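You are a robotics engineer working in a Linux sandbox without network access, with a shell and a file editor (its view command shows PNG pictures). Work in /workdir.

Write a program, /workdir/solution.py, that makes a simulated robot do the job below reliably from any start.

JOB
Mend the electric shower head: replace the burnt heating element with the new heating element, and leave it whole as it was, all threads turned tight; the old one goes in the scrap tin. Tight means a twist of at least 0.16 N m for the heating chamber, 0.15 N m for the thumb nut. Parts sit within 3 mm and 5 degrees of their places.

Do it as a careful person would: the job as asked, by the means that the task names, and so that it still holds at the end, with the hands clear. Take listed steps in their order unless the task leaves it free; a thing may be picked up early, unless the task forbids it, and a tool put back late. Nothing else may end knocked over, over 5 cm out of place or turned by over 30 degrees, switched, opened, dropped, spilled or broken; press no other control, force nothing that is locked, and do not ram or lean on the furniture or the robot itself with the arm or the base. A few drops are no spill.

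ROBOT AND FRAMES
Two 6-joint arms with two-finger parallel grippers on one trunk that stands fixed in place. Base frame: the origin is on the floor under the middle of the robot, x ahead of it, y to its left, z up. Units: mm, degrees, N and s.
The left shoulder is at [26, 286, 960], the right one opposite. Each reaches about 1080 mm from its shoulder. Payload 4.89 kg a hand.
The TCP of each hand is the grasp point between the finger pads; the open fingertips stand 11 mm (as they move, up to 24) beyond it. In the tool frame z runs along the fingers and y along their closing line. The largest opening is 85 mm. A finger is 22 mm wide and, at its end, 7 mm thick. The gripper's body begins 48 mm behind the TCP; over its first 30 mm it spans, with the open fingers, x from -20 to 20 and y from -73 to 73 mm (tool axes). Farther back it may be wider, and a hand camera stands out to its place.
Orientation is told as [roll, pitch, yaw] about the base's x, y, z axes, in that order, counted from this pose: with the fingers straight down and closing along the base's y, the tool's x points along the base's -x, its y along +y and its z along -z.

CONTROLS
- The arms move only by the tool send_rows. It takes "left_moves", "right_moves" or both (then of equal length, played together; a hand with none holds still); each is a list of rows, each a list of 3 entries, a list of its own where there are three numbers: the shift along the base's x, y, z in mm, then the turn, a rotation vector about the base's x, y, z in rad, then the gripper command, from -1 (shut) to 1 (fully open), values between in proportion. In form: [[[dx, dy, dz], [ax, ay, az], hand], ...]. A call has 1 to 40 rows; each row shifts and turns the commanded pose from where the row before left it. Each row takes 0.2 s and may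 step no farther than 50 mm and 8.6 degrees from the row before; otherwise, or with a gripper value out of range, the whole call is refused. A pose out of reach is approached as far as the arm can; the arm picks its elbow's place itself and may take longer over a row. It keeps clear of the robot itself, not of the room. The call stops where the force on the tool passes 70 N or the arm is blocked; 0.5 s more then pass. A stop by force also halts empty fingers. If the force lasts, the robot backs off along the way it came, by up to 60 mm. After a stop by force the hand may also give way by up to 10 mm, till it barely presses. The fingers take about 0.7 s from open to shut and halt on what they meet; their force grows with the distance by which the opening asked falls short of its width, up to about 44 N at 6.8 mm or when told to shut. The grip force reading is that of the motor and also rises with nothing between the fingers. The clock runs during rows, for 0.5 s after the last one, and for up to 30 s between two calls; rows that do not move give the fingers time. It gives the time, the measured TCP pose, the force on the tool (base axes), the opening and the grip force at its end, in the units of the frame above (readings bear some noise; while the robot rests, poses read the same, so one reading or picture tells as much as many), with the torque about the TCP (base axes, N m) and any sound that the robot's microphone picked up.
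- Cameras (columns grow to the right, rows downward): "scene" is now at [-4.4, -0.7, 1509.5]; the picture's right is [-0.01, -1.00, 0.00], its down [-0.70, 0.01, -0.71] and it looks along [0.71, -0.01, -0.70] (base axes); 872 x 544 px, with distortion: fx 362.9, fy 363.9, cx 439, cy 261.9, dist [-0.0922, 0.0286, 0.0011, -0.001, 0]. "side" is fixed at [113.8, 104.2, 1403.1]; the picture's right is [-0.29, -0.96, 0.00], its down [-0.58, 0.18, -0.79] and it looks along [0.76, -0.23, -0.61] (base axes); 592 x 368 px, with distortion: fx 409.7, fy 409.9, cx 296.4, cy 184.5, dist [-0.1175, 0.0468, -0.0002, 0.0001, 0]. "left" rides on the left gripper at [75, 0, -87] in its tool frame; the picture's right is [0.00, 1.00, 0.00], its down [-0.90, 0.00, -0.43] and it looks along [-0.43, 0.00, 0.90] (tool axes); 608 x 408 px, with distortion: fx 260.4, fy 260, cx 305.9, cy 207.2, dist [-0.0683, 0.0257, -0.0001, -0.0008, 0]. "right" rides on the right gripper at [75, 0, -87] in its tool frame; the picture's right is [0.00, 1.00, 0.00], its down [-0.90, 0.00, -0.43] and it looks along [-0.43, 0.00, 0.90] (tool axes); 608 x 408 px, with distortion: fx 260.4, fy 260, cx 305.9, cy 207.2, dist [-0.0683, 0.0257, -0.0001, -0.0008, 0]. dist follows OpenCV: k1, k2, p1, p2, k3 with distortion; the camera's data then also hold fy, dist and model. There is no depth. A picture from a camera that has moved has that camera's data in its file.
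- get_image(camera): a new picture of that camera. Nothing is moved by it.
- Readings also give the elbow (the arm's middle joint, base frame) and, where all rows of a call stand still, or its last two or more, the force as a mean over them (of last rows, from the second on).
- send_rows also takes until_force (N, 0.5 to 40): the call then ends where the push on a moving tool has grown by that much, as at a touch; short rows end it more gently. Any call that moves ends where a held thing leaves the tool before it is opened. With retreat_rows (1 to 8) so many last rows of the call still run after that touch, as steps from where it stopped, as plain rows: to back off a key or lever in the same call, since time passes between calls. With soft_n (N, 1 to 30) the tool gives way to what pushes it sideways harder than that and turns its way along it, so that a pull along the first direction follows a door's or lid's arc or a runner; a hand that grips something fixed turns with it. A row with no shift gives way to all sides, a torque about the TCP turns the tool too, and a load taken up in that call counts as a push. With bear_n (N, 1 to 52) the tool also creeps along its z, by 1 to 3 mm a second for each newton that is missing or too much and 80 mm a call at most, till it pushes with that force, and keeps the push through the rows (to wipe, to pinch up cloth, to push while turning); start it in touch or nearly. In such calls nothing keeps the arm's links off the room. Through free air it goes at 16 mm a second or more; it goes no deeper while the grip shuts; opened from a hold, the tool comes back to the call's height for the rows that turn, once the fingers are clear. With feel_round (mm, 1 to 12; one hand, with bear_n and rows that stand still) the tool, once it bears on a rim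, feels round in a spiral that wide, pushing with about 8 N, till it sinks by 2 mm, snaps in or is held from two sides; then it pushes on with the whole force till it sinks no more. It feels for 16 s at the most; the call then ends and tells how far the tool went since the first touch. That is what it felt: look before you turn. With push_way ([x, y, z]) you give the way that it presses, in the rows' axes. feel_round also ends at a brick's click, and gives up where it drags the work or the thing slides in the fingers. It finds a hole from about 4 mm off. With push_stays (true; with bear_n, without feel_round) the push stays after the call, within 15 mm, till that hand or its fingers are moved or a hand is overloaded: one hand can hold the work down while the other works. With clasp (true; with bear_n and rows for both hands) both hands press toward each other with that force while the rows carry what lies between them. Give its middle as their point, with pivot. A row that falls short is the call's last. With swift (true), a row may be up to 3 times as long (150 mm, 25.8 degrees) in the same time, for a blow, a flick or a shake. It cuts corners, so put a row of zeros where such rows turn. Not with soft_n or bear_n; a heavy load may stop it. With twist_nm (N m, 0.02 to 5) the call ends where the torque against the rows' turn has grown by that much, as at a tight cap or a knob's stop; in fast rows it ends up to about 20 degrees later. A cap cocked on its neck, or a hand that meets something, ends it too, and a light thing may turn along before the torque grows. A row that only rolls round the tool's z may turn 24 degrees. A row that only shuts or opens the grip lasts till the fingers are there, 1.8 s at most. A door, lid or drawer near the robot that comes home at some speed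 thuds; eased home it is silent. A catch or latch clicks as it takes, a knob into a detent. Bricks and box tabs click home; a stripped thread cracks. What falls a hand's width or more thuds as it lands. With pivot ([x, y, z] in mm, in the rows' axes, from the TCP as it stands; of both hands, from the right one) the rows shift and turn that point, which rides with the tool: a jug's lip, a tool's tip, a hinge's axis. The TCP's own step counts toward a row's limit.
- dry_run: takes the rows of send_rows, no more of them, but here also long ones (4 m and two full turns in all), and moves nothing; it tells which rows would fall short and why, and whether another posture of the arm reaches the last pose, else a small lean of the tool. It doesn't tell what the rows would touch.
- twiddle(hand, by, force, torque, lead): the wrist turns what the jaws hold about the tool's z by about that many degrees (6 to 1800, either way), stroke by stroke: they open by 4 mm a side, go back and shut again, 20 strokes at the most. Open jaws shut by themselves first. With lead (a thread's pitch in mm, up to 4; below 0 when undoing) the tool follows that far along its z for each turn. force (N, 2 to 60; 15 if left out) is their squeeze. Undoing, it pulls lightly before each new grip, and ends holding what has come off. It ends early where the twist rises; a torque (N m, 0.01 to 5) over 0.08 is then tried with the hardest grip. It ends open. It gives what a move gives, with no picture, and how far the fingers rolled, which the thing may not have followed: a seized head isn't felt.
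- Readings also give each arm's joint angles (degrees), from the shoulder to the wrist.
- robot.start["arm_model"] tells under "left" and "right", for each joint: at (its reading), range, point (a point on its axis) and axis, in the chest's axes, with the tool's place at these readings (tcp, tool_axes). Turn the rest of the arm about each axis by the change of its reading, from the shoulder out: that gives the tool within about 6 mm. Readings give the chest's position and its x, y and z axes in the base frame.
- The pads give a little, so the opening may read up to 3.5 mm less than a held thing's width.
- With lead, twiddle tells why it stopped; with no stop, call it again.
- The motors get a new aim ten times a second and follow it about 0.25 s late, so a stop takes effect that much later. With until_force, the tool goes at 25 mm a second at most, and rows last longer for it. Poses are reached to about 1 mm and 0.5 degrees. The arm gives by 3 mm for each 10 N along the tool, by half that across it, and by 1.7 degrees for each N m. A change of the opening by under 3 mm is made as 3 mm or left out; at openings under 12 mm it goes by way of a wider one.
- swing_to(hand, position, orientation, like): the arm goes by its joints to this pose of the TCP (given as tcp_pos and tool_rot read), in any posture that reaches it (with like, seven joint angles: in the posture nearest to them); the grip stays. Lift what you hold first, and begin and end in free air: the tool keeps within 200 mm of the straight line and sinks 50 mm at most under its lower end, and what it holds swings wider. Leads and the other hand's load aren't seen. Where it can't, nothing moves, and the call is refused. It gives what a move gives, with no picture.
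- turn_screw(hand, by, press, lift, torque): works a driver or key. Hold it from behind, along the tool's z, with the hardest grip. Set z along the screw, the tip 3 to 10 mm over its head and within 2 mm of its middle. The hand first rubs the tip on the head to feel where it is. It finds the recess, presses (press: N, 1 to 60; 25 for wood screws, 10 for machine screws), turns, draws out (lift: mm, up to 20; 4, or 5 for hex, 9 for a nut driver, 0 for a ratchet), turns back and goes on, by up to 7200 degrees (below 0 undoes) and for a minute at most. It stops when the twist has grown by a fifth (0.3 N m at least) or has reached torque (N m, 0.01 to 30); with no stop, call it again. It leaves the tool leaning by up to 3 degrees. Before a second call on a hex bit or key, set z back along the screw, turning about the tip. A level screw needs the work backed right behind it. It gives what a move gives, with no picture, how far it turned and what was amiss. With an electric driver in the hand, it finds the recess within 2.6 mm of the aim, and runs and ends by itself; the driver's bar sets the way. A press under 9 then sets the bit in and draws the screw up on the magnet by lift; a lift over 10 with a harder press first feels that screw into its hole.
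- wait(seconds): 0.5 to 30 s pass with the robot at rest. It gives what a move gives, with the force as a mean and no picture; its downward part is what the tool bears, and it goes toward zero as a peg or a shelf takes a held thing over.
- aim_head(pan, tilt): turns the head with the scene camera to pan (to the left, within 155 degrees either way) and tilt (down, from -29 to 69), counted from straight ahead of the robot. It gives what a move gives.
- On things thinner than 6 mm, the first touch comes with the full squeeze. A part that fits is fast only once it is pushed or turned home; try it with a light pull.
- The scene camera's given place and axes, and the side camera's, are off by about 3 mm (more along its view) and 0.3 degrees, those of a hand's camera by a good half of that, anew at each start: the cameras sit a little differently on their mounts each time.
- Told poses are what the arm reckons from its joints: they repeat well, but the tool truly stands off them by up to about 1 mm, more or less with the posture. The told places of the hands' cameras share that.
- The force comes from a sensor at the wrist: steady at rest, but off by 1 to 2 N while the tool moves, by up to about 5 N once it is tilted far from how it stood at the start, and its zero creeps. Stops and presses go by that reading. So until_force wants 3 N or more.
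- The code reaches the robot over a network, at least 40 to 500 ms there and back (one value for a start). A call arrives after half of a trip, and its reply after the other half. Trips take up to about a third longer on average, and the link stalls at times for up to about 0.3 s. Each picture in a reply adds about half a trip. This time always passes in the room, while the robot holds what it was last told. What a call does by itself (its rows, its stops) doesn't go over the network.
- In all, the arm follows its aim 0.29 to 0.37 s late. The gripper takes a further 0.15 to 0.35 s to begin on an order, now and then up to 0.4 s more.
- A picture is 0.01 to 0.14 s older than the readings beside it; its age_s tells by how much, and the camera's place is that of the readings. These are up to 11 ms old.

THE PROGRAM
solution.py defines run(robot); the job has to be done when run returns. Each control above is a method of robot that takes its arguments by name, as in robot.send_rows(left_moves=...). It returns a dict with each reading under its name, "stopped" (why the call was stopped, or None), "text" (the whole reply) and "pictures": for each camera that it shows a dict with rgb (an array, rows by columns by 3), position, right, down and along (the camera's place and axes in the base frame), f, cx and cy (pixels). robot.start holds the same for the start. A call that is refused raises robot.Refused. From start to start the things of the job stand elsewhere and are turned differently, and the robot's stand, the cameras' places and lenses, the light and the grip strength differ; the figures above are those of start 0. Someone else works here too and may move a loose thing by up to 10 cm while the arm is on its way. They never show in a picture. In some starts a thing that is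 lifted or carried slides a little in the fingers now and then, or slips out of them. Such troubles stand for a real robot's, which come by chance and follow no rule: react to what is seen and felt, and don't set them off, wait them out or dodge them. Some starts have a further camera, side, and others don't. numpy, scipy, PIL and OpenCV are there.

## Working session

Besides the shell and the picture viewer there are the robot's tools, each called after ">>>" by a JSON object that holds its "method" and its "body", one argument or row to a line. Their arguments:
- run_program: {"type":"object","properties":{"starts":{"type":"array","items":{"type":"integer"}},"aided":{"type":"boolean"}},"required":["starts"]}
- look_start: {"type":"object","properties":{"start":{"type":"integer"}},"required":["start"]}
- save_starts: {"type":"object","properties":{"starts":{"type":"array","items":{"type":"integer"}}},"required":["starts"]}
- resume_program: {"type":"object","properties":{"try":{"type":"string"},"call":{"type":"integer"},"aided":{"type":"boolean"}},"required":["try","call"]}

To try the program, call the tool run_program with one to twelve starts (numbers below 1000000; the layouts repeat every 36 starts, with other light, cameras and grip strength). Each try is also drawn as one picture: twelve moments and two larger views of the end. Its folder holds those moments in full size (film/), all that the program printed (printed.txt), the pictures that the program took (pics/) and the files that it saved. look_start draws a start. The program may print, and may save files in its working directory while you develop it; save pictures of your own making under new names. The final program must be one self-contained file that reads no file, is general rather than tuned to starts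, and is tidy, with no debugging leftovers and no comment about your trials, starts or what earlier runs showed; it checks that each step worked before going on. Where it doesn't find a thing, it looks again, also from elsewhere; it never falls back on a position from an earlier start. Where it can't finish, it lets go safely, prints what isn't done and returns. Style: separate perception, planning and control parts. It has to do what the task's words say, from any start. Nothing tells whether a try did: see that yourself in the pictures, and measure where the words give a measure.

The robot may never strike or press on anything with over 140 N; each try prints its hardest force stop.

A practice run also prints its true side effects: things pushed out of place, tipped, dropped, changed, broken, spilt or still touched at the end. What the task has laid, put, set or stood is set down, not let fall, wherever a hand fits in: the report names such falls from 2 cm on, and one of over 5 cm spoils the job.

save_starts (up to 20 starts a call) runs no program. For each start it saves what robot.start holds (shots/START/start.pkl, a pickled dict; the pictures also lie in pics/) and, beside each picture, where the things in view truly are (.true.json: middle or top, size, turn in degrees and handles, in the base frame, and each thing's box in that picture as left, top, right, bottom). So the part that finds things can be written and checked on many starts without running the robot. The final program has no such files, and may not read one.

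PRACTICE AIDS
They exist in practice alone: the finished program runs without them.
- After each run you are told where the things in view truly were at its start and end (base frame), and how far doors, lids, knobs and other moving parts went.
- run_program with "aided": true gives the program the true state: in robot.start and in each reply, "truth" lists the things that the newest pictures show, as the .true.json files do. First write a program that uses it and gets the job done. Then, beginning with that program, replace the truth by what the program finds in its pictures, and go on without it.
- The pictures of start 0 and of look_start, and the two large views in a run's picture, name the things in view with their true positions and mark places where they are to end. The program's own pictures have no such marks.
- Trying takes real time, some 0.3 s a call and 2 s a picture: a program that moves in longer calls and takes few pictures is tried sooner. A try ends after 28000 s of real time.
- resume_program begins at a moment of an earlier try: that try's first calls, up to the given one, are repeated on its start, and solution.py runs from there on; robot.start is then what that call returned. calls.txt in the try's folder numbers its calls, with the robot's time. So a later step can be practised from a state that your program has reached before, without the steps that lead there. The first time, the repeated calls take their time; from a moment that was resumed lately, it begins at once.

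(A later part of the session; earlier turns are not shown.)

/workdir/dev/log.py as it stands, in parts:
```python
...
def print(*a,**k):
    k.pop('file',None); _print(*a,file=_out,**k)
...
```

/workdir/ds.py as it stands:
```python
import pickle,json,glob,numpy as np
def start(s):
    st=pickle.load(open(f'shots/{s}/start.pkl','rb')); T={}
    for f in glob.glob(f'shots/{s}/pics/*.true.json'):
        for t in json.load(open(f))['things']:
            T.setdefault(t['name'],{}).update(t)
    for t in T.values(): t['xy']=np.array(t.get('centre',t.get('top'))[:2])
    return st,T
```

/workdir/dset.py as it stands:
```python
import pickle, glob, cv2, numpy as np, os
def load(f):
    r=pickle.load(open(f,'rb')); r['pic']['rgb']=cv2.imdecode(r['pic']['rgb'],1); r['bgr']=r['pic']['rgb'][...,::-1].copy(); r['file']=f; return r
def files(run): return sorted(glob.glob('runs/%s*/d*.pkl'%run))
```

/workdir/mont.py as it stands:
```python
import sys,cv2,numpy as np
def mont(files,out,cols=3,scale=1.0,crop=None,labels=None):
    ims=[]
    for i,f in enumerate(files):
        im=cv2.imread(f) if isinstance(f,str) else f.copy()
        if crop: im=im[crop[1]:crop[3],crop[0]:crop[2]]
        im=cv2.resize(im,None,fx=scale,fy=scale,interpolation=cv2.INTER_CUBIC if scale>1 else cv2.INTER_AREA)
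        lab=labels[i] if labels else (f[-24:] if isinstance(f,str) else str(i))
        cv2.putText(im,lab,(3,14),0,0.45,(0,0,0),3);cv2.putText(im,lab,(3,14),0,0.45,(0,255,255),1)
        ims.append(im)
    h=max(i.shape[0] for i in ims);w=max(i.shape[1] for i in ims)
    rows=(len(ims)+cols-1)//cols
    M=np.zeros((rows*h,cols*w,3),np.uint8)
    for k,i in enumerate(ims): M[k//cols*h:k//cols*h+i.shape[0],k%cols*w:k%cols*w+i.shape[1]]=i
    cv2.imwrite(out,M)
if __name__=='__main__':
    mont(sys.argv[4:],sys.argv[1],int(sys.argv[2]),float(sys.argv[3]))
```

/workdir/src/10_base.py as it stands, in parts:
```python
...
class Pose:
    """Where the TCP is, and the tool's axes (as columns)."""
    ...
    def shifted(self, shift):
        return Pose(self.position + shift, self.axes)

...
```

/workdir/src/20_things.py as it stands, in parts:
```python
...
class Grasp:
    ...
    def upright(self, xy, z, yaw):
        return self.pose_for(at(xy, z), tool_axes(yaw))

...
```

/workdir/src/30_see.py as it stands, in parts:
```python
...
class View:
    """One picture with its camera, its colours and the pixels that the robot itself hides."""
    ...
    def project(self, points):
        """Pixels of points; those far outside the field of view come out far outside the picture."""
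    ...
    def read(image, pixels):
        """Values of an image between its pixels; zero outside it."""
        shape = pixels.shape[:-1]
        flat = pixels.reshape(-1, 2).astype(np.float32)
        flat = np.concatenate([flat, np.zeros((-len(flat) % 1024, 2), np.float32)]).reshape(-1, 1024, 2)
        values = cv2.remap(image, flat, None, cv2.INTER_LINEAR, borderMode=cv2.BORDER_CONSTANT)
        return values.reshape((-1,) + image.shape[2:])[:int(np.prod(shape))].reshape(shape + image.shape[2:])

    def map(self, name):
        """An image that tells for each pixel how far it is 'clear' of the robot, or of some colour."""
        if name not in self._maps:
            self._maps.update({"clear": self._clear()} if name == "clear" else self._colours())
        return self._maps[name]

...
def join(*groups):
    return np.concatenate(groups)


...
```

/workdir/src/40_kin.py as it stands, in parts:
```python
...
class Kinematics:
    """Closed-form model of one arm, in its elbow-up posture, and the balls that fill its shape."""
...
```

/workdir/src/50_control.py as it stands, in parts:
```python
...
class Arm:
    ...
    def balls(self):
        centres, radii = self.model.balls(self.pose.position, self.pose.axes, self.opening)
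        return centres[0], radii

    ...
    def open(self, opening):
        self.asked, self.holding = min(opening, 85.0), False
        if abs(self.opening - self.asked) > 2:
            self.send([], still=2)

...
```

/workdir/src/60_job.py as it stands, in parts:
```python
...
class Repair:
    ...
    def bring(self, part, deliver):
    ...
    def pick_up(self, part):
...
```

>>> {"method": "run_program", "body": {
  "starts": [6,7,8,9,10,11,12,13,14,15,16,17],
  "aided": true
}}

```text
start 6: the program ran to its end; ended at 308 s after 157 calls; force stops 0; side effects: shower body is still touched; shower chamber is still touched; picture: runs/016_start6/film.png
truly, at the start (base frame, mm): shower body middle [757.0, -24.0, 765.0], turned 24.0 degrees; spray face middle [772.0, -17.0, 814.0], turned 24.0 degrees; seal ring middle [772.0, -17.0, 842.0], turned 24.0 degrees; new heating element middle [623.0, 121.0, 775.0], turned -63.0 degrees; thumb nut middle [772.0, -17.0, 853.0], turned 24.0 degrees; scrap tin top [989.0, -231.0, 744.0], turned -66.0 degrees; spares block middle [623.0, 121.0, 750.0], turned -63.0 degrees; woven napkin middle [570.0, 460.0, 768.0], its own corners [[625.0, 475.0, 765.0], [527.0, 453.0, 740.0], [583.0, 377.0, 740.0], [668.0, 491.0, 740.0]], 23% lying open
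truly, at the end (base frame, mm): shower body middle [757.0, -24.0, 765.0], turned 24.0 degrees; sieve disc middle [856.0, -234.0, 747.0], turned 24.0 degrees; spray face middle [736.0, -174.0, 764.0], turned 24.0 degrees; seal ring middle [821.0, -114.0, 744.0], turned 24.0 degrees; new heating element middle [623.0, 121.0, 775.0], turned -63.0 degrees; heating chamber middle [663.0, 210.0, 955.0], turned -62.0 degrees; thumb nut middle [724.0, 79.0, 747.0], turned 158.0 degrees; burnt heating element middle [772.0, -18.0, 780.0], turned 24.0 degrees; scrap tin top [989.0, -231.0, 744.0], turned -66.0 degrees; spares block middle [623.0, 121.0, 750.0], turned -63.0 degrees; woven napkin middle [570.0, 460.0, 768.0], its own corners [[625.0, 475.0, 765.0], [527.0, 453.0, 740.0], [583.0, 377.0, 740.0], [668.0, 491.0, 740.0]], 23% lying open; scrap tin middle [989.0, -231.0, 756.0], turned -66.0 degrees; leaflet middle [993.0, 155.0, 873.0], turned -50.0 degrees
Setback('the right hand was stopped on its way')

start 7: the program ran to its end; ended at 693 s after 371 calls; force stops 0; side effects: none; picture: runs/016_start7/film.png
truly, at the start (base frame, mm): shower body middle [841.0, -91.0, 765.0], turned -37.0 degrees; spray face middle [855.0, -101.0, 814.0], turned -37.0 degrees; seal ring middle [855.0, -101.0, 842.0], turned -37.0 degrees; new heating element middle [633.0, 120.0, 775.0], turned -43.0 degrees; thumb nut middle [855.0, -101.0, 853.0], turned -37.0 degrees; scrap tin top [1020.0, -236.0, 744.0], turned -61.0 degrees; spares block middle [633.0, 120.0, 750.0], turned -43.0 degrees; woven napkin middle [570.0, 460.0, 768.0], its own corners [[625.0, 475.0, 765.0], [527.0, 453.0, 740.0], [583.0, 377.0, 740.0], [668.0, 491.0, 740.0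]], 23% lying open
truly, at the end (base frame, mm): shower body middle [842.0, -90.0, 765.0], turned -38.0 degrees; spray face middle [855.0, -99.0, 814.0], turned -40.0 degrees; seal ring middle [855.0, -99.0, 842.0], turned 0.0 degrees; new heating element middle [855.0, -100.0, 780.0], turned -38.0 degrees; heating chamber middle [855.0, -100.0, 804.0], turned -39.0 degrees; thumb nut middle [855.0, -100.0, 853.0], turned -104.0 degrees; burnt heating element middle [1003.0, -198.0, 756.0], turned 112.0 degrees; scrap tin top [1020.0, -236.0, 744.0], turned -61.0 degrees; leaflet middle [983.0, 113.0, 873.0], turned -43.0 degrees; scrap tin middle [1020.0, -236.0, 756.0], turned -61.0 degrees; woven napkin middle [570.0, 460.0, 768.0], its own corners [[625.0, 475.0, 765.0], [527.0, 453.0, 740.0], [583.0, 377.0, 740.0], [668.0, 491.0, 740.0]], 23% lying open; spares block middle [633.0, 120.0, 750.0], turned -43.0 degrees

start 8: the program ran to its end; ended at 367 s after 201 calls; force stops 0; side effects: shower element is still touched; picture: runs/016_start8/film.png
truly, at the start (base frame, mm): shower body middle [682.0, -105.0, 765.0], turned -104.0 degrees; spray face middle [678.0, -121.0, 814.0], turned -104.0 degrees; seal ring middle [678.0, -121.0, 842.0], turned -104.0 degrees; new heating element middle [625.0, 110.0, 775.0], turned -51.0 degrees; thumb nut middle [678.0, -121.0, 853.0], turned -104.0 degrees; scrap tin top [1011.0, -229.0, 744.0], turned -29.0 degrees; spares block middle [625.0, 110.0, 750.0], turned -51.0 degrees; woven napkin middle [570.0, 460.0, 768.0], its own corners [[625.0, 475.0, 765.0], [527.0, 453.0, 740.0], [583.0, 377.0, 740.0], [668.0, 491.0, 740.0]], 23% lying open
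truly, at the end (base frame, mm): shower body middle [676.0, -7.0, 765.0], turned -101.0 degrees; sieve disc middle [773.0, -265.0, 747.0], turned -120.0 degrees; spray face middle [822.0, -73.0, 764.0], turned -115.0 degrees; seal ring middle [581.0, -73.0, 744.0], turned 13.0 degrees; new heating element middle [677.0, -121.0, 923.0], turned -92.0 degrees; heating chamber middle [546.0, -1.0, 792.0], turned 173.0 degrees; thumb nut middle [773.0, -169.0, 747.0], turned 60.0 degrees; burnt heating element middle [1003.0, -231.0, 757.0], turned 127.0 degrees; scrap tin top [1011.0, -229.0, 744.0], turned -29.0 degrees; spares block middle [624.0, 110.0, 750.0], turned -51.0 degrees; woven napkin middle [570.0, 460.0, 768.0], its own corners [[625.0, 475.0, 765.0], [527.0, 453.0, 740.0], [583.0, 377.0, 740.0], [668.0, 491.0, 740.0]], 23% lying open; scrap tin middle [1011.0, -229.0, 756.0], turned -29.0 degrees; leaflet middle [993.0, 129.0, 873.0], turned -46.0 degrees
Setback('the shower head was moved')

start 9: the program ran to its end; ended at 714 s after 351 calls; force stops 0; side effects: none; picture: runs/016_start9/film.png
truly, at the start (base frame, mm): shower body middle [746.0, -14.0, 765.0], turned -50.0 degrees; spray face middle [757.0, -26.0, 814.0], turned -50.0 degrees; seal ring middle [757.0, -26.0, 842.0], turned -50.0 degrees; new heating element middle [626.0, 198.0, 775.0], turned -27.0 degrees; thumb nut middle [757.0, -26.0, 853.0], turned -50.0 degrees; scrap tin top [1012.0, -142.0, 744.0], turned -78.0 degrees; spares block middle [626.0, 198.0, 750.0], turned -27.0 degrees; woven napkin middle [570.0, 531.0, 768.0], its own corners [[625.0, 546.0, 765.0], [527.0, 523.0, 740.0], [583.0, 448.0, 740.0], [668.0, 562.0, 740.0]],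 23% lying open; leaflet middle [986.0, 222.0, 873.0], turned -45.0 degrees
truly, at the end (base frame, mm): shower body middle [747.0, -13.0, 765.0], turned -50.0 degrees; spray face middle [758.0, -26.0, 814.0], turned -54.0 degrees; seal ring middle [758.0, -26.0, 842.0], turned -20.0 degrees; new heating element middle [758.0, -26.0, 780.0], turned -51.0 degrees; heating chamber middle [758.0, -26.0, 804.0], turned -64.0 degrees; thumb nut middle [758.0, -26.0, 853.0], turned -167.0 degrees; burnt heating element middle [1007.0, -119.0, 757.0], turned -97.0 degrees; scrap tin top [1011.0, -142.0, 744.0], turned -78.0 degrees; spares block middle [626.0, 198.0, 750.0], turned -27.0 degrees; scrap tin middle [1011.0, -142.0, 756.0], turned -78.0 degrees; leaflet middle [986.0, 222.0, 873.0], turned -45.0 degrees; woven napkin middle [570.0, 531.0, 768.0], its own corners [[625.0, 546.0, 765.0], [527.0, 523.0, 740.0], [583.0, 448.0, 740.0], [668.0, 562.0, 740.0]], 23% lying open

start 10: the program ran to its end; ended at 737 s after 366 calls; force stops 0; side effects: none; picture: runs/016_start10/film.png
truly, at the start (base frame, mm): shower body middle [744.0, -82.0, 765.0], turned -1.0 degrees; spray face middle [760.0, -82.0, 814.0], turned -1.0 degrees; seal ring middle [760.0, -82.0, 842.0], turned -1.0 degrees; new heating element middle [655.0, 77.0, 775.0], turned -29.0 degrees; thumb nut middle [760.0, -82.0, 853.0], turned -1.0 degrees; scrap tin top [1023.0, -250.0, 744.0], turned -31.0 degrees; spares block middle [655.0, 77.0, 750.0], turned -29.0 degrees; woven napkin middle [605.0, 425.0, 768.0], its own corners [[661.0, 440.0, 765.0], [562.0, 417.0, 740.0], [618.0, 342.0, 740.0], [703.0, 456.0, 740.0]], 23% lying open
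truly, at the end (base frame, mm): shower body middle [743.0, -83.0, 765.0], turned -2.0 degrees; spray face middle [759.0, -83.0, 814.0], turned -5.0 degrees; seal ring middle [759.0, -83.0, 842.0], turned -10.0 degrees; new heating element middle [760.0, -83.0, 780.0], turned -2.0 degrees; heating chamber middle [760.0, -83.0, 804.0], turned 12.0 degrees; thumb nut middle [760.0, -83.0, 853.0], turned 110.0 degrees; burnt heating element middle [995.0, -222.0, 756.0], turned -46.0 degrees; scrap tin top [1023.0, -250.0, 744.0], turned -31.0 degrees; spares block middle [655.0, 77.0, 750.0], turned -29.0 degrees; leaflet middle [1032.0, 107.0, 873.0], turned -42.0 degrees; scrap tin middle [1023.0, -250.0, 756.0], turned -31.0 degrees; woven napkin middle [605.0, 425.0, 768.0], its own corners [[661.0, 440.0, 765.0], [562.0, 417.0, 740.0], [618.0, 342.0, 740.0], [703.0, 456.0, 740.0]], 23% lying open

start 11: the program ran to its end; ended at 637 s after 292 calls; force stops 0; side effects: shower body is still touched; shower seal is still touched; picture: runs/016_start11/film.png
truly, at the start (base frame, mm): shower body middle [785.0, -100.0, 765.0], turned -23.0 degrees; spray face middle [800.0, -107.0, 814.0], turned -23.0 degrees; seal ring middle [800.0, -107.0, 842.0], turned -23.0 degrees; new heating element middle [619.0, 100.0, 775.0], turned -56.0 degrees; thumb nut middle [800.0, -107.0, 853.0], turned -23.0 degrees; scrap tin top [1001.0, -241.0, 744.0], turned -52.0 degrees; spares block middle [619.0, 100.0, 750.0], turned -56.0 degrees; woven napkin middle [570.0, 460.0, 768.0], its own corners [[625.0, 475.0, 765.0], [527.0, 453.0, 740.0], [583.0, 377.0, 740.0], [668.0, 491.0, 740.0]], 23% lying open
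truly, at the end (base frame, mm): shower body middle [784.0, -101.0, 765.0], turned -23.0 degrees; spray face middle [799.0, -108.0, 814.0], turned -23.0 degrees; seal ring middle [847.0, -204.0, 834.0], turned -20.0 degrees; new heating element middle [799.0, -107.0, 780.0], turned -21.0 degrees; thumb nut middle [715.0, -180.0, 747.0], turned -143.0 degrees; burnt heating element middle [980.0, -207.0, 756.0], turned -62.0 degrees; scrap tin top [1000.0, -241.0, 744.0], turned -52.0 degrees; scrap tin middle [1000.0, -241.0, 756.0], turned -52.0 degrees; spares block middle [619.0, 100.0, 750.0], turned -56.0 degrees; leaflet middle [1008.0, 136.0, 873.0], turned -44.0 degrees
Setback('the fingers missed the seal ring')

start 12: the program ran to its end; ended at 718 s after 373 calls; force stops 0; side effects: none; picture: runs/016_start12/film.png
truly, at the start (base frame, mm): shower body middle [832.0, -116.0, 765.0], turned -82.0 degrees; spray face middle [834.0, -132.0, 814.0], turned -82.0 degrees; seal ring middle [834.0, -132.0, 842.0], turned -82.0 degrees; new heating element middle [627.0, 113.0, 775.0], turned -50.0 degrees; thumb nut middle [834.0, -132.0, 853.0], turned -82.0 degrees; scrap tin top [999.0, -231.0, 744.0], turned -67.0 degrees; spares block middle [627.0, 113.0, 750.0], turned -50.0 degrees
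truly, at the end (base frame, mm): shower body middle [831.0, -117.0, 765.0], turned -82.0 degrees; spray face middle [834.0, -134.0, 814.0], turned -83.0 degrees; seal ring middle [834.0, -133.0, 842.0], turned -61.0 degrees; new heating element middle [834.0, -134.0, 780.0], turned -80.0 degrees; heating chamber middle [834.0, -134.0, 804.0], turned -132.0 degrees; thumb nut middle [834.0, -134.0, 853.0], turned 61.0 degrees; burnt heating element middle [980.0, -208.0, 757.0], turned 111.0 degrees; scrap tin top [998.0, -231.0, 744.0], turned -67.0 degrees; scrap tin middle [998.0, -231.0, 756.0], turned -67.0 degrees; leaflet middle [1004.0, 130.0, 873.0], turned -53.0 degrees; woven napkin middle [570.0, 460.0, 768.0], its own corners [[625.0, 475.0, 765.0], [527.0, 453.0, 740.0], [583.0, 377.0, 740.0], [668.0, 491.0, 740.0]], 23% lying open; spares block middle [626.0, 113.0, 750.0], turned -50.0 degrees

start 13: the program ran to its end; ended at 224 s after 104 calls; force stops 0; side effects: shower body is still touched; picture: runs/016_start13/film.png
truly, at the start (base frame, mm): shower body middle [755.0, -125.0, 765.0], turned -29.0 degrees; spray face middle [770.0, -133.0, 814.0], turned -29.0 degrees; seal ring middle [770.0, -133.0, 842.0], turned -29.0 degrees; new heating element middle [632.0, 117.0, 775.0], turned -72.0 degrees; thumb nut middle [770.0, -133.0, 853.0], turned -29.0 degrees; scrap tin top [1021.0, -224.0, 744.0], turned -55.0 degrees; spares block middle [632.0, 117.0, 750.0], turned -72.0 degrees; woven napkin middle [570.0, 460.0, 768.0], its own corners [[625.0, 475.0, 765.0], [527.0, 453.0, 740.0], [583.0, 377.0, 740.0], [668.0, 491.0, 740.0]], 23% lying open
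truly, at the end (base frame, mm): shower body middle [755.0, -125.0, 765.0], turned -29.0 degrees; sieve disc middle [769.0, -133.0, 817.0], turned -29.0 degrees; spray face middle [880.0, -265.0, 764.0], turned -29.0 degrees; seal ring middle [769.0, -241.0, 744.0], turned 46.0 degrees; new heating element middle [632.0, 117.0, 775.0], turned -72.0 degrees; heating chamber middle [770.0, -133.0, 804.0], turned -29.0 degrees; thumb nut middle [769.0, -25.0, 747.0], turned -163.0 degrees; scrap tin top [1021.0, -224.0, 744.0], turned -55.0 degrees; spares block middle [632.0, 117.0, 750.0], turned -72.0 degrees; scrap tin middle [1021.0, -224.0, 756.0], turned -55.0 degrees; leaflet middle [976.0, 126.0, 873.0], turned -38.0 degrees
Setback('the right hand was stopped on its way')

start 14: the program ran to its end; ended at 750 s after 358 calls; force stops 0; side effects: none; picture: runs/016_start14/film.png
truly, at the start (base frame, mm): shower body middle [837.0, -203.0, 765.0], turned -11.0 degrees; spray face middle [854.0, -206.0, 814.0], turned -11.0 degrees; seal ring middle [854.0, -206.0, 842.0], turned -11.0 degrees; new heating element middle [671.0, 108.0, 775.0], turned -54.0 degrees; thumb nut middle [854.0, -206.0, 853.0], turned -11.0 degrees; scrap tin top [1070.0, -241.0, 744.0], turned -25.0 degrees; spares block middle [671.0, 108.0, 750.0], turned -54.0 degrees
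truly, at the end (base frame, mm): shower body middle [837.0, -204.0, 765.0], turned -11.0 degrees; spray face middle [853.0, -206.0, 814.0], turned -17.0 degrees; seal ring middle [853.0, -208.0, 842.0], turned -34.0 degrees; new heating element middle [853.0, -207.0, 780.0], turned -14.0 degrees; heating chamber middle [853.0, -207.0, 804.0], turned 2.0 degrees; thumb nut middle [853.0, -207.0, 853.0], turned -70.0 degrees; burnt heating element middle [1063.0, -243.0, 757.0], turned -38.0 degrees; scrap tin top [1070.0, -241.0, 744.0], turned -25.0 degrees; scrap tin middle [1070.0, -241.0, 756.0], turned -25.0 degrees; woven napkin middle [640.0, 460.0, 768.0], its own corners [[696.0, 475.0, 765.0], [598.0, 453.0, 740.0], [654.0, 377.0, 740.0], [738.0, 491.0, 740.0]], 23% lying open; leaflet middle [1067.0, 120.0, 873.0], turned -44.0 degrees; spares block middle [670.0, 108.0, 750.0], turned -54.0 degrees

start 15: the program ran to its end; ended at 699 s after 356 calls; force stops 0; side effects: none; picture: runs/016_start15/film.png
truly, at the start (base frame, mm): shower body middle [706.0, -31.0, 765.0], turned -12.0 degrees; spray face middle [722.0, -34.0, 814.0], turned -12.0 degrees; seal ring middle [722.0, -34.0, 842.0], turned -12.0 degrees; new heating element middle [589.0, 113.0, 775.0], turned -36.0 degrees; thumb nut middle [722.0, -34.0, 853.0], turned -12.0 degrees; scrap tin top [1004.0, -253.0, 744.0], turned -39.0 degrees; woven napkin middle [570.0, 460.0, 768.0], its own corners [[625.0, 475.0, 765.0], [527.0, 453.0, 740.0], [583.0, 377.0, 740.0], [668.0, 491.0, 740.0]], 23% lying open; spares block middle [589.0, 113.0, 750.0], turned -36.0 degrees
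truly, at the end (base frame, mm): shower body middle [706.0, -32.0, 765.0], turned -13.0 degrees; spray face middle [721.0, -36.0, 814.0], turned -14.0 degrees; seal ring middle [722.0, -36.0, 842.0], turned 28.0 degrees; new heating element middle [722.0, -36.0, 780.0], turned -14.0 degrees; heating chamber middle [722.0, -36.0, 804.0], turned 11.0 degrees; thumb nut middle [722.0, -36.0, 853.0], turned -122.0 degrees; burnt heating element middle [968.0, -228.0, 756.0], turned 142.0 degrees; scrap tin top [1004.0, -254.0, 744.0], turned -39.0 degrees; spares block middle [589.0, 113.0, 750.0], turned -36.0 degrees; leaflet middle [999.0, 135.0, 873.0], turned -41.0 degrees; woven napkin middle [570.0, 460.0, 768.0], its own corners [[625.0, 475.0, 765.0], [527.0, 453.0, 740.0], [583.0, 377.0, 740.0], [668.0, 491.0, 740.0]], 23% lying open; scrap tin middle [1004.0, -254.0, 756.0], turned -39.0 degrees

start 16: the program ran to its end; ended at 749 s after 389 calls; force stops 0; side effects: none; picture: runs/016_start16/film.png
truly, at the start (base frame, mm): shower body middle [605.0, -501.0, 765.0], turned -86.0 degrees; spray face middle [606.0, -518.0, 814.0], turned -86.0 degrees; seal ring middle [606.0, -518.0, 842.0], turned -86.0 degrees; new heating element middle [547.0, -252.0, 775.0], turned -85.0 degrees; thumb nut middle [606.0, -518.0, 853.0], turned -86.0 degrees; scrap tin top [601.0, -761.0, 744.0], turned -83.0 degrees; woven napkin middle [778.0, 23.0, 768.0], its own corners [[828.0, -6.0, 765.0], [743.0, 48.0, 740.0], [729.0, -45.0, 740.0], [869.0, -24.0, 740.0]], 23% lying open; spares block middle [547.0, -252.0, 750.0], turned -85.0 degrees
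truly, at the end (base frame, mm): shower body middle [603.0, -500.0, 765.0], turned -87.0 degrees; spray face middle [604.0, -516.0, 814.0], turned -88.0 degrees; seal ring middle [603.0, -516.0, 842.0], turned -103.0 degrees; new heating element middle [604.0, -516.0, 780.0], turned -86.0 degrees; heating chamber middle [604.0, -516.0, 804.0], turned -128.0 degrees; thumb nut middle [604.0, -516.0, 853.0], turned -138.0 degrees; scrap tin top [601.0, -761.0, 744.0], turned -83.0 degrees; leaflet middle [841.0, -490.0, 873.0], turned -75.0 degrees; scrap tin middle [601.0, -761.0, 756.0], turned -83.0 degrees; spares block middle [547.0, -252.0, 750.0], turned -85.0 degrees

start 17: the program ran to its end; ended at 294 s after 158 calls; force stops 0; side effects: shower body is still touched; shower chamber is still touched; picture: runs/016_start17/film.png
truly, at the start (base frame, mm): shower body middle [801.0, -77.0, 765.0], turned 22.0 degrees; spray face middle [817.0, -71.0, 814.0], turned 22.0 degrees; seal ring middle [817.0, -71.0, 842.0], turned 22.0 degrees; new heating element middle [609.0, 105.0, 775.0], turned -36.0 degrees; thumb nut middle [817.0, -71.0, 853.0], turned 22.0 degrees; scrap tin top [1019.0, -235.0, 744.0], turned -72.0 degrees; spares block middle [609.0, 105.0, 750.0], turned -36.0 degrees; woven napkin middle [570.0, 460.0, 768.0], its own corners [[625.0, 475.0, 765.0], [527.0, 453.0, 740.0], [583.0, 377.0, 740.0], [668.0, 491.0, 740.0]], 23% lying open
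truly, at the end (base frame, mm): shower body middle [802.0, -77.0, 765.0], turned 22.0 degrees; sieve disc middle [770.0, 85.0, 747.0], turned 23.0 degrees; spray face middle [866.0, -275.0, 764.0], turned 22.0 degrees; seal ring middle [818.0, -178.0, 744.0], turned 23.0 degrees; new heating element middle [609.0, 105.0, 775.0], turned -36.0 degrees; heating chamber middle [713.0, 161.0, 946.0], turned -64.0 degrees; thumb nut middle [733.0, 2.0, 747.0], turned 106.0 degrees; burnt heating element middle [817.0, -71.0, 780.0], turned 22.0 degrees; scrap tin top [1019.0, -235.0, 744.0], turned -72.0 degrees; spares block middle [609.0, 105.0, 750.0], turned -36.0 degrees; leaflet middle [986.0, 120.0, 873.0], turned -46.0 degrees; scrap tin middle [1019.0, -235.0, 756.0], turned -72.0 degrees; woven napkin middle [570.0, 460.0, 768.0], its own corners [[625.0, 475.0, 765.0], [527.0, 453.0, 740.0], [583.0, 377.0, 740.0], [668.0, 491.0, 740.0]], 23% lying open
Setback('the right hand was stopped on its way')
```

```bash
cd /workdir; for s in 6 13 17 11 8; do echo "== $s"; grep -B5 -m1 "^Traceback" runs/016_start$s/log.txt | cut -c1-380; done
```

```text
== 6
149  295.6 bring(chamber)/take_off(chamber)/rise R n5 d[0.0, 0.0, 50.0] w[0, 0, 0] g0  -> p[772.1, -17.2, 885.4] r[-0.1, 0.3, -174.1] F[0.5, -0.1, -1.7] Tz-0.02 w47.5  
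150  296.7 bring(chamber)/take_off(chamber)/rise R n1 d[-0.3, -0.5, 2.3] w[0, 0, 0] g0  -> p[772.1, -18.4, 887.6] r[-0.2, -0.2, -174.6] F[0.5, -0.1, -1.2] Tz-0.02 w47.5  
151    PIC d029 right bring(chamber)/take_off(chamber) | HELD heating chamber local [-0.0, -0.4, -1.1] tilt 0 yaw 113
152  302.4 bring(chamber)/lay_aside(chamber) R n15 d[-120.0, 252.0, -66.0] w[0, 0, 0] g0  -> p[662.8, 209.5, 887.7] r[-0.2, -0.2, -174.6] F[0.7, -0.5, -0.6] Tz-0.02 w47.5  
      ODD {'right hand out of reach, approached as far as the arm can': 'row 11 (row 11: the arm would meet the other arm; short by 27.0 mm and 0.0 degrees)'}
Traceback (most recent call last):
== 13
 95  208.3 bring(face)/take_off(face)/close_on(face) R n2 d[0.0, 0.0, 0.0] w[0, 0, 0] g0  -> p[770.1, -132.9, 852.4] r[-0.2, 0.1, -47.2] F[-0.6, 0.1, 1.4] Tz0.02 w28.8  
 96  210.4 bring(face)/take_off(face) R n6 d[0.0, 0.0, 12.0] w[0, 0, 0] g0  -> p[769.9, -133.1, 864.4] r[-0.2, 0.1, -47.2] F[-0.2, 0.4, 0.0] Tz0.00 w28.8  
 97  212.6 bring(face)/take_off(face)/rise R n6 d[0.0, 0.0, 70.0] w[0, 0, 0] g0  -> p[769.8, -133.2, 934.1] r[-0.2, 0.1, -47.2] F[-0.4, -0.5, -0.1] Tz0.01 w28.8  
 98    PIC d021 right bring(face)/take_off(face) | HELD spray face local [-0.1, 0.4, -0.4] tilt 0 yaw 18
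 99  216.8 bring(face)/lay_aside(face) R n13 d[108.0, -132.0, -116.0] w[0, 0, 0] g0  -> p[877.8, -265.8, 818.7] r[-0.3, 0.2, -47.2] F[-0.1, -0.2, 0.7] Tz0.03 w0.0  STOP stopped in row 13 (right hand): the held thing left the tool; the commanded pose is now the measured one
Traceback (most recent call last):
== 17
150  283.3 bring(chamber)/take_off(chamber)/rise R n5 d[0.0, 0.0, 50.0] w[0, 0, 0] g0  -> p[817.1, -70.9, 886.1] r[0.1, 0.1, -178.3] F[-0.3, 0.5, 0.1] Tz0.01 w47.7  
151  284.2 bring(chamber)/take_off(chamber)/rise R n1 d[-0.2, -0.1, 1.6] w[0, 0, 0] g0  -> p[817.3, -71.1, 887.1] r[0.2, 0.1, -178.9] F[0.1, 0.7, 0.0] Tz0.02 w47.7  
152    PIC d029 right bring(chamber)/take_off(chamber) | HELD heating chamber local [-0.3, -0.1, -1.6] tilt 0 yaw 115
153  289.0 bring(chamber)/lay_aside(chamber) R n15 d[-108.0, 240.0, -67.6] w[0, 0, 0] g0  -> p[713.1, 160.7, 886.6] r[-0.1, 0.1, -178.9] F[-0.1, 0.1, 0.3] Tz0.01 w47.7  
      ODD {'right hand out of reach, approached as far as the arm can': 'row 11 (row 11: the arm would meet the other arm; short by 10.0 mm and 0.0 degrees)'}
Traceback (most recent call last):
== 11
283  621.7 bring(ring)/pick_up(ring) R n9 d[48.1, -96.4, -98.0] w[0, 0, 0] g45  -> p[847.4, -203.9, 799.8] r[0.1, 0.0, 87.9] F[1.2, -0.9, 0.5] Tz0.01 w44.7  
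284  623.2 bring(ring)/pick_up(ring) R n2 d[0.0, 0.0, 0.0] w[0, 0, 0] g47  -> p[847.3, -203.8, 799.9] r[0.1, 0.0, 87.9] F[1.0, -0.9, 0.8] Tz0.01 w48.1  
285    PIC d056 right bring(ring)/pick_up(ring)
286  626.5 bring(ring)/pick_up(ring)/close_on(ring) R n7 d[0.0, 0.0, -33.6] w[0, 0, 0] g47 {'until_force': 8.0} -> p[847.0, -204.0, 765.7] r[0.1, 0.0, 87.9] F[-0.4, -0.7, 0.3] Tz0.01 w48.1  
287  629.2 bring(ring)/pick_up(ring)/close_on(ring) R n2 d[0.0, 0.0, 0.0] w[0, 0, 0] g18  -> p[847.1, -204.0, 765.7] r[0.1, 0.0, 87.9] F[-0.4, -1.2, -0.1] Tz0.02 w20.0  
Traceback (most recent call last):
== 8
192    PIC d039 right bring(new)/plug_in(new)/over_head(new) | HELD new heating element local [0.0, -0.2, 0.0] tilt 0 yaw -78 | NOW scrap tin [1011.0, -229.0, 756.0] tilt 0 yaw -29.0
193  356.4 bring(new)/plug_in(new)/hold_head L n14 d[258.9, -417.2, -248.2] w[-56, -28, -92] g40  -> p[709.7, 2.8, 833.2] r[-0.1, -48.0, -103.7] F[-3.1, 0.5, -1.9] Tz0.35 w40.0  
194  358.1 bring(new)/plug_in(new)/hold_head L n1 d[-0.8, 0.0, -1.4] w[0, 0, 0] g40  -> p[708.8, 3.2, 831.1] r[-0.1, -48.0, -104.2] F[-2.3, 0.6, -2.0] Tz0.27 w40.0  
195    PIC d040 right bring(new)/plug_in(new)/hold_head | NOW shower body [676.0, -7.0, 765.0] tilt 0 yaw -101.0 | HELD new heating element local [0.1, 0.0, 0.0] tilt 0 yaw -78
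196  361.9 bring(new)/plug_in(new)/hold_head/release_head L n14 d[-258.9, 417.2, 248.2] w[56, 28, 92] g40  -> p[449.4, 420.0, 1079.1] r[-0.2, -0.1, -0.1] F[0.1, 0.2, 0.6] Tz-0.01 w40.0  
Traceback (most recent call last):
```

```bash
cd /workdir; cat > slides.py <<'EOF'
import sys,glob,re
for f in sorted(glob.glob('runs/%s*/log.txt'%sys.argv[1])):
    last=None; out=[]
    for l in open(f):
        m=re.search(r'PIC (d\d+) \w+ (\S*).*HELD (.*?) local \[(.*?)\] tilt (\S+) yaw (-?\d+)',l)
        if m:
            v=[float(x) for x in m[4].split(',')]+[float(m[5]),float(m[6])]; key=(m[3],m[2].split('/')[0])
            if last and last[0]==key and int(m[1][1:])-last[2]<3:
                d=[a-b for a,b in zip(v,last[1])]; d[4]=(d[4]+180)%360-180
                if max(map(abs,d[:3]))>1.6 or abs(d[4])>2 or (abs(d[3])>1 and 'scrap' not in m[2]): out.append('%s %s d%s'%(m[1],m[3].split()[-1 if 'element' not in m[3] else 0],[round(x,1) for x in d]))
            last=(key,v,int(m[1][1:]))
        if 'HEARD' in l and 'snap' not in l: out.append(l[:70]+l[l.index('HEARD'):][:50].strip())
    print(f.split('/')[1],' ; '.join(out))
    print('     pecks',' '.join('%s%s'%(re.search(r'PECK (.*?) \[',l)[1].split()[-1 if 'element' not in l else 0],l.split(']')[-1].rstrip()) for l in open(f) if l.startswith('PECK')))
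EOF
python3 slides.py 016
```

```text
016_start10 d014 nut d[-0.2, 0.4, 1.3, 0.0, -10.0] ; d030 chamber d[-0.1, -0.3, -0.8, 0.0, 4.0] ; 166  330.4 bring(burnt)/take_off(burnt) R n6 d[0.0, 0.0, 12.0] w[0, 0,HEARD pop ; d045 chamber d[0.7, -0.2, 3.3, 0.0, 2.0]
     pecks new -0.2 chamber 0.1 disc 0.7 face 0.3 ring -0.2 nut -0.5
016_start11 166  368.1 bring(burnt)/take_off(burnt) R n6 d[0.0, 0.0, 12.0] w[0, 0,HEARD pop ; d034 burnt d[1.0, 0.9, 0.0, 40.0, -6.0]
     pecks new 5.9 chamber 0.2 disc 0.6 face 0.7
016_start12 168  325.5 bring(burnt)/take_off(burnt) R n6 d[0.0, 0.0, 12.0] w[0, 0,HEARD pop ; d034 burnt d[0.7, 0.2, 0.6, 40.0, 6.0] ; d046 chamber d[-0.4, -1.8, 0.2, 0.0, 0.0]
     pecks new 7.9 new 7.8 chamber -0.0 disc -0.0 face 30.8 face 0.6 ring -0.3 nut -0.4
016_start13 d024 face d[-0.3, 0.4, 89.3, 0.0, 0.0]
     pecks 
016_start14 169  351.6 bring(burnt)/take_off(burnt) R n6 d[0.0, 0.0, 12.0] w[0, 0,HEARD pop
     pecks new 7.3 chamber -0.3 disc 0.3 face -0.3 ring -0.6 nut -0.6
016_start15 167  323.2 bring(burnt)/take_off(burnt) R n6 d[0.0, 0.0, 12.0] w[0, 0,HEARD pop ; d034 burnt d[-0.1, -1.6, -1.3, 40.0, -6.0] ; d046 chamber d[-0.9, 2.0, 0.4, 0.0, 0.0] ; d063 nut d[-1.7, 0.6, -0.2, 0.0, 0.0]
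     pecks new 6.8 chamber -0.2 disc 0.3 face 0.8 ring -1.2 nut -0.3
016_start16 167  319.0 bring(burnt)/take_off(burnt) R n6 d[0.0, 0.0, 12.0] w[0, 0,HEARD pop ; d034 burnt d[0.4, 0.5, 0.0, 40.0, 7.0] ; d046 chamber d[-0.3, -2.4, -0.1, 0.0, 0.0]
     pecks new 7.3 new 7.4 new 6.4 chamber -1.0 disc 0.1 face 0.7 ring 16.2 ring 16.5 ring -0.1 nut -0.1
016_start17 
     pecks 
016_start6 
     pecks 
016_start7 168  314.3 bring(burnt)/take_off(burnt) R n6 d[0.0, 0.0, 12.0] w[0, 0,HEARD pop ; d034 burnt d[0.3, 0.7, 0.1, 40.0, 7.0]
     pecks new -0.8 chamber -0.9 disc -0.0 face 0.6 ring -0.5 nut -0.6
016_start8 d018 ring d[0.6, -0.7, -2.8, 0.0, -1.0] ; d022 face d[-0.4, 0.5, 0.2, 0.0, 3.0] ; 167  309.2 bring(burnt)/take_off(burnt) R n6 d[0.0, 0.0, 12.0] w[0, 0,HEARD pop ; d034 burnt d[0.3, 0.2, -0.2, 40.0, 4.0] ; d039 new d[-0.8, -0.8, 0.0, 0.0, 12.0]
     pecks 
016_start9 169  337.5 bring(burnt)/take_off(burnt) R n6 d[0.0, 0.0, 12.0] w[0, 0,HEARD pop ; d034 burnt d[0.8, 0.0, -0.5, 35.0, 5.0]
     pecks new -0.4 chamber -0.7 disc 0.3 face 0.2 ring -0.5 nut -0.4
```

```bash
cd /workdir; cat > lib.py <<'EOF'
import glob
exec(''.join(open(f).read() for f in sorted(glob.glob('/workdir/src/*.py'))))
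EOF
python3 - <<'EOF'
from lib import *
from dset import *
import ds
np.set_printoptions(precision=1,suppress=True,linewidth=150)
def gap(s,rp,lp,ro=47,lo=21):
    st,_=ds.start(s); KL,KR=Kinematics(st,'left'),Kinematics(st,'right')
    a,ra=KR.balls(rp.position,rp.axes,ro); b,rb=KL.balls(lp.position,lp.axes,lo)
    g=cdist(a[0],b[0])-ra[:,None]-rb; i,j=np.unravel_index(g.argmin(),g.shape); return round(g.min(),1),int(i),int(j)
for s,p,yaw in((6,[662.8,209.5,887.7],-174.6),(17,[713.1,160.7,886.6],-178.9)):
    r=load('runs/016_start%d/d029.pkl'%s); lp=Pose(*r['arms']['left'][:2])
    for dz in (0,-10,-27,-66,-82): print(s,dz,gap(s,Pose.upright(p,p[2]+dz,yaw),lp))
r=load('runs/014_start3/d035.pkl'); rp=Pose(*r['arms']['right'][:2]); lp=Pose(*r['arms']['left'][:2])
for k in range(6): print(3,k,gap(3,rp,lp.shifted(np.array([-25.8,21.7,54.8])*k/5),41,40))
EOF
grep -h "close_on(ring) R n2" runs/01[46]*/log.txt runs/014*/printed.txt | sed 's/.*bring(ring)\///; s/R n2.*Tz[-0-9.]*//' | sort | uniq -c
python3 - <<'EOF'
from dset import *
from mont import mont
R=[load('runs/016_start13/d%03d.pkl'%i) for i in (21,22,24)]+[load('runs/016_start8/d%03d.pkl'%i) for i in (39,40,43)]
mont([r['bgr'] for r in R],'v/m1.png',3,1,None,[r['file'][5:-4] for r in R])
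EOF
```

```text
6 0 (np.float64(32.8), 8, 8)
6 -10 (np.float64(32.6), 8, 8)
6 -27 (np.float64(32.3), 8, 8)
6 -66 (np.float64(32.0), 8, 8)
6 -82 (np.float64(31.0), 27, 18)
17 0 (np.float64(33.4), 8, 8)
17 -10 (np.float64(33.0), 8, 8)
17 -27 (np.float64(32.1), 8, 8)
17 -66 (np.float64(30.1), 8, 8)
17 -82 (np.float64(29.5), 8, 8)
3 0 (np.float64(35.0), 1, 31)
3 1 (np.float64(25.2), 1, 31)
3 2 (np.float64(16.0), 1, 31)
3 3 (np.float64(7.4), 1, 31)
3 4 (np.float64(-0.3), 1, 31)
3 5 (np.float64(-6.9), 1, 31)
      1 pick_up(ring)/close_on(ring)  w20.0  
      3 pick_up(ring)/close_on(ring)  w20.4  
      1 pick_up(ring)/close_on(ring)  w20.7  
      3 pick_up(ring)/close_on(ring)  w20.8  
      2 pick_up(ring)/close_on(ring)  w21.3  
      2 take_off(ring)/close_on(ring)  w22.0  
      2 take_off(ring)/close_on(ring)  w22.3  
      3 take_off(ring)/close_on(ring)  w22.4  
      2 take_off(ring)/close_on(ring)  w22.7  
      3 take_off(ring)/close_on(ring)  w22.8  
      4 take_off(ring)/close_on(ring)  w22.9  
```

View /workdir/v/m1.png

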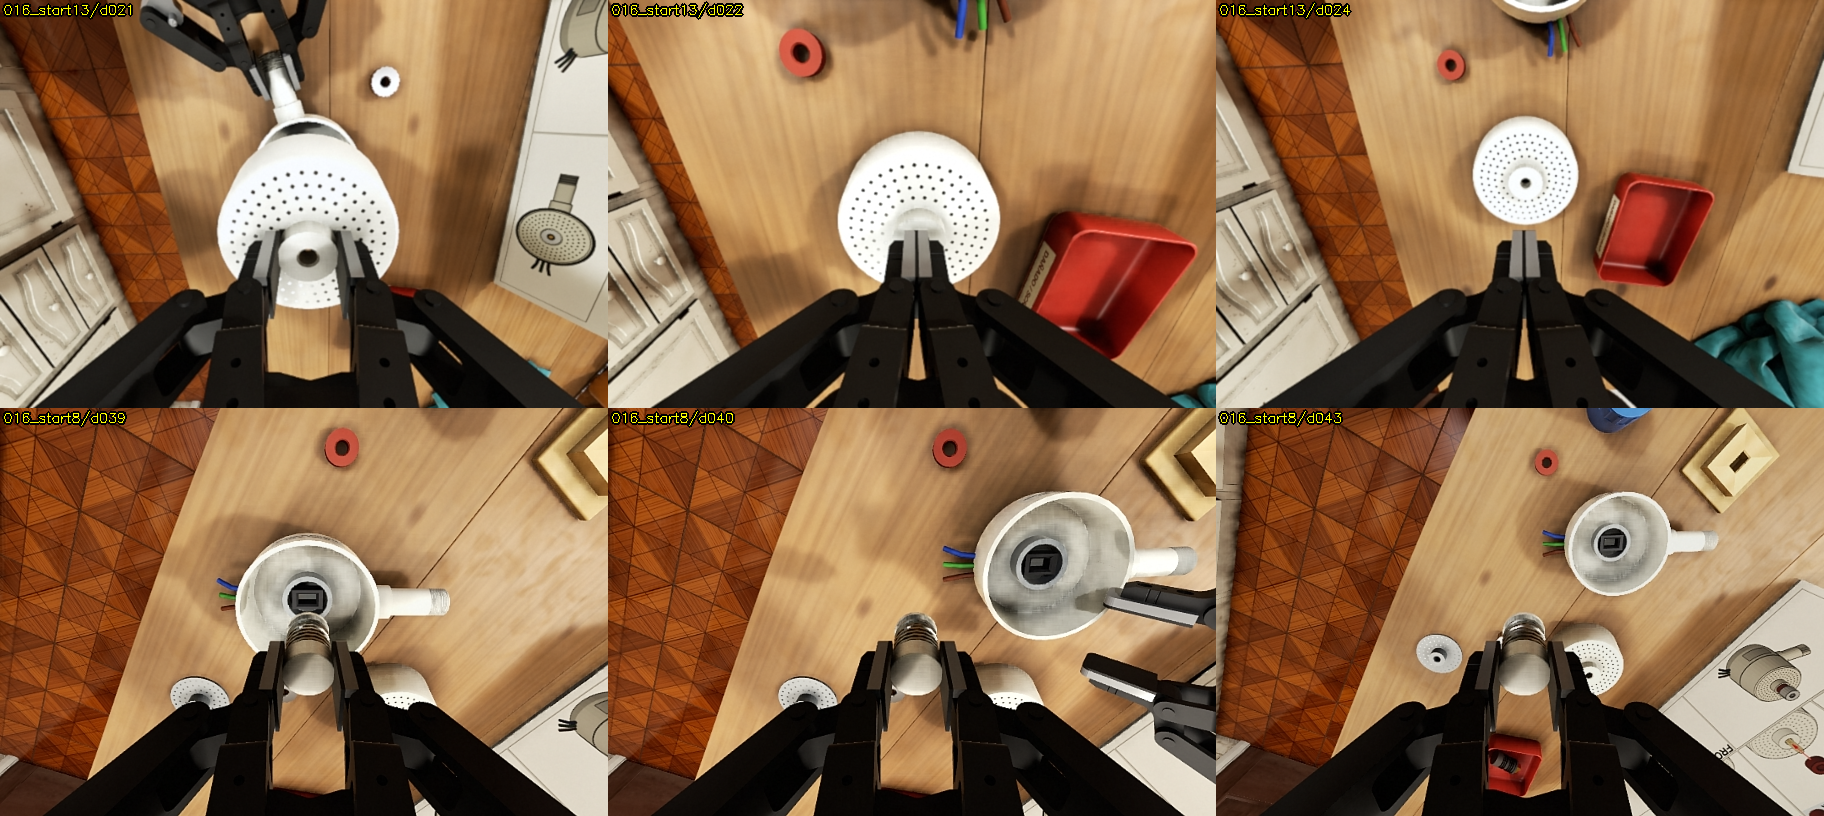

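```bash
cd /workdir; cat >> dset.py <<'EOF'
def view(r,L=None):
    import lib
    L=L or lib
    arms={h:(L.Pose(a[0],a[1]),a[2],a[3],a[4]) for h,a in r['arms'].items()}
    return L.View(r['pic'],arms,r['camera'] if r['camera'] in arms else None)
def crop(r,v,point,half,size=360):
    u=v.project(np.array(point,float)); s=size/2/half
    M=np.array([[s,0,size/2-s*u[0]],[0,s,size/2-s*u[1]]])
    return cv2.warpAffine(r['bgr'],M,(size,size),flags=cv2.INTER_CUBIC),M
EOF
python3 - <<'EOF'
from dset import *
from mont import mont
ims=[];lab=[]
for s in (7,9,10,12,16):
    R=[load(f) for f in files('016_start%d/'%s) or sorted(glob.glob('runs/016_start%d/d*.pkl'%s))]
    for key,name,half in (('bring(nut)/pick_up(nut)','thumb nut',34),('bring(ring)/pick_up(ring)','seal ring',34),('bring(disc)/pick_up(disc)','sieve disc',66),('bring(face)/pick_up(face)','spray face',100),('bring(chamber)/pick_up(chamber)','heating chamber',64)):
        r=[r for r in R if r['where']==key and not r['held']][0]
        ims.append(crop(r,view(r),r['truth'][name]['centre'],half)[0]); lab.append(r['file'][9:-4])
mont(ims,'v/m1.png',5,1,None,lab)
EOF
```

```text
(no output)
```

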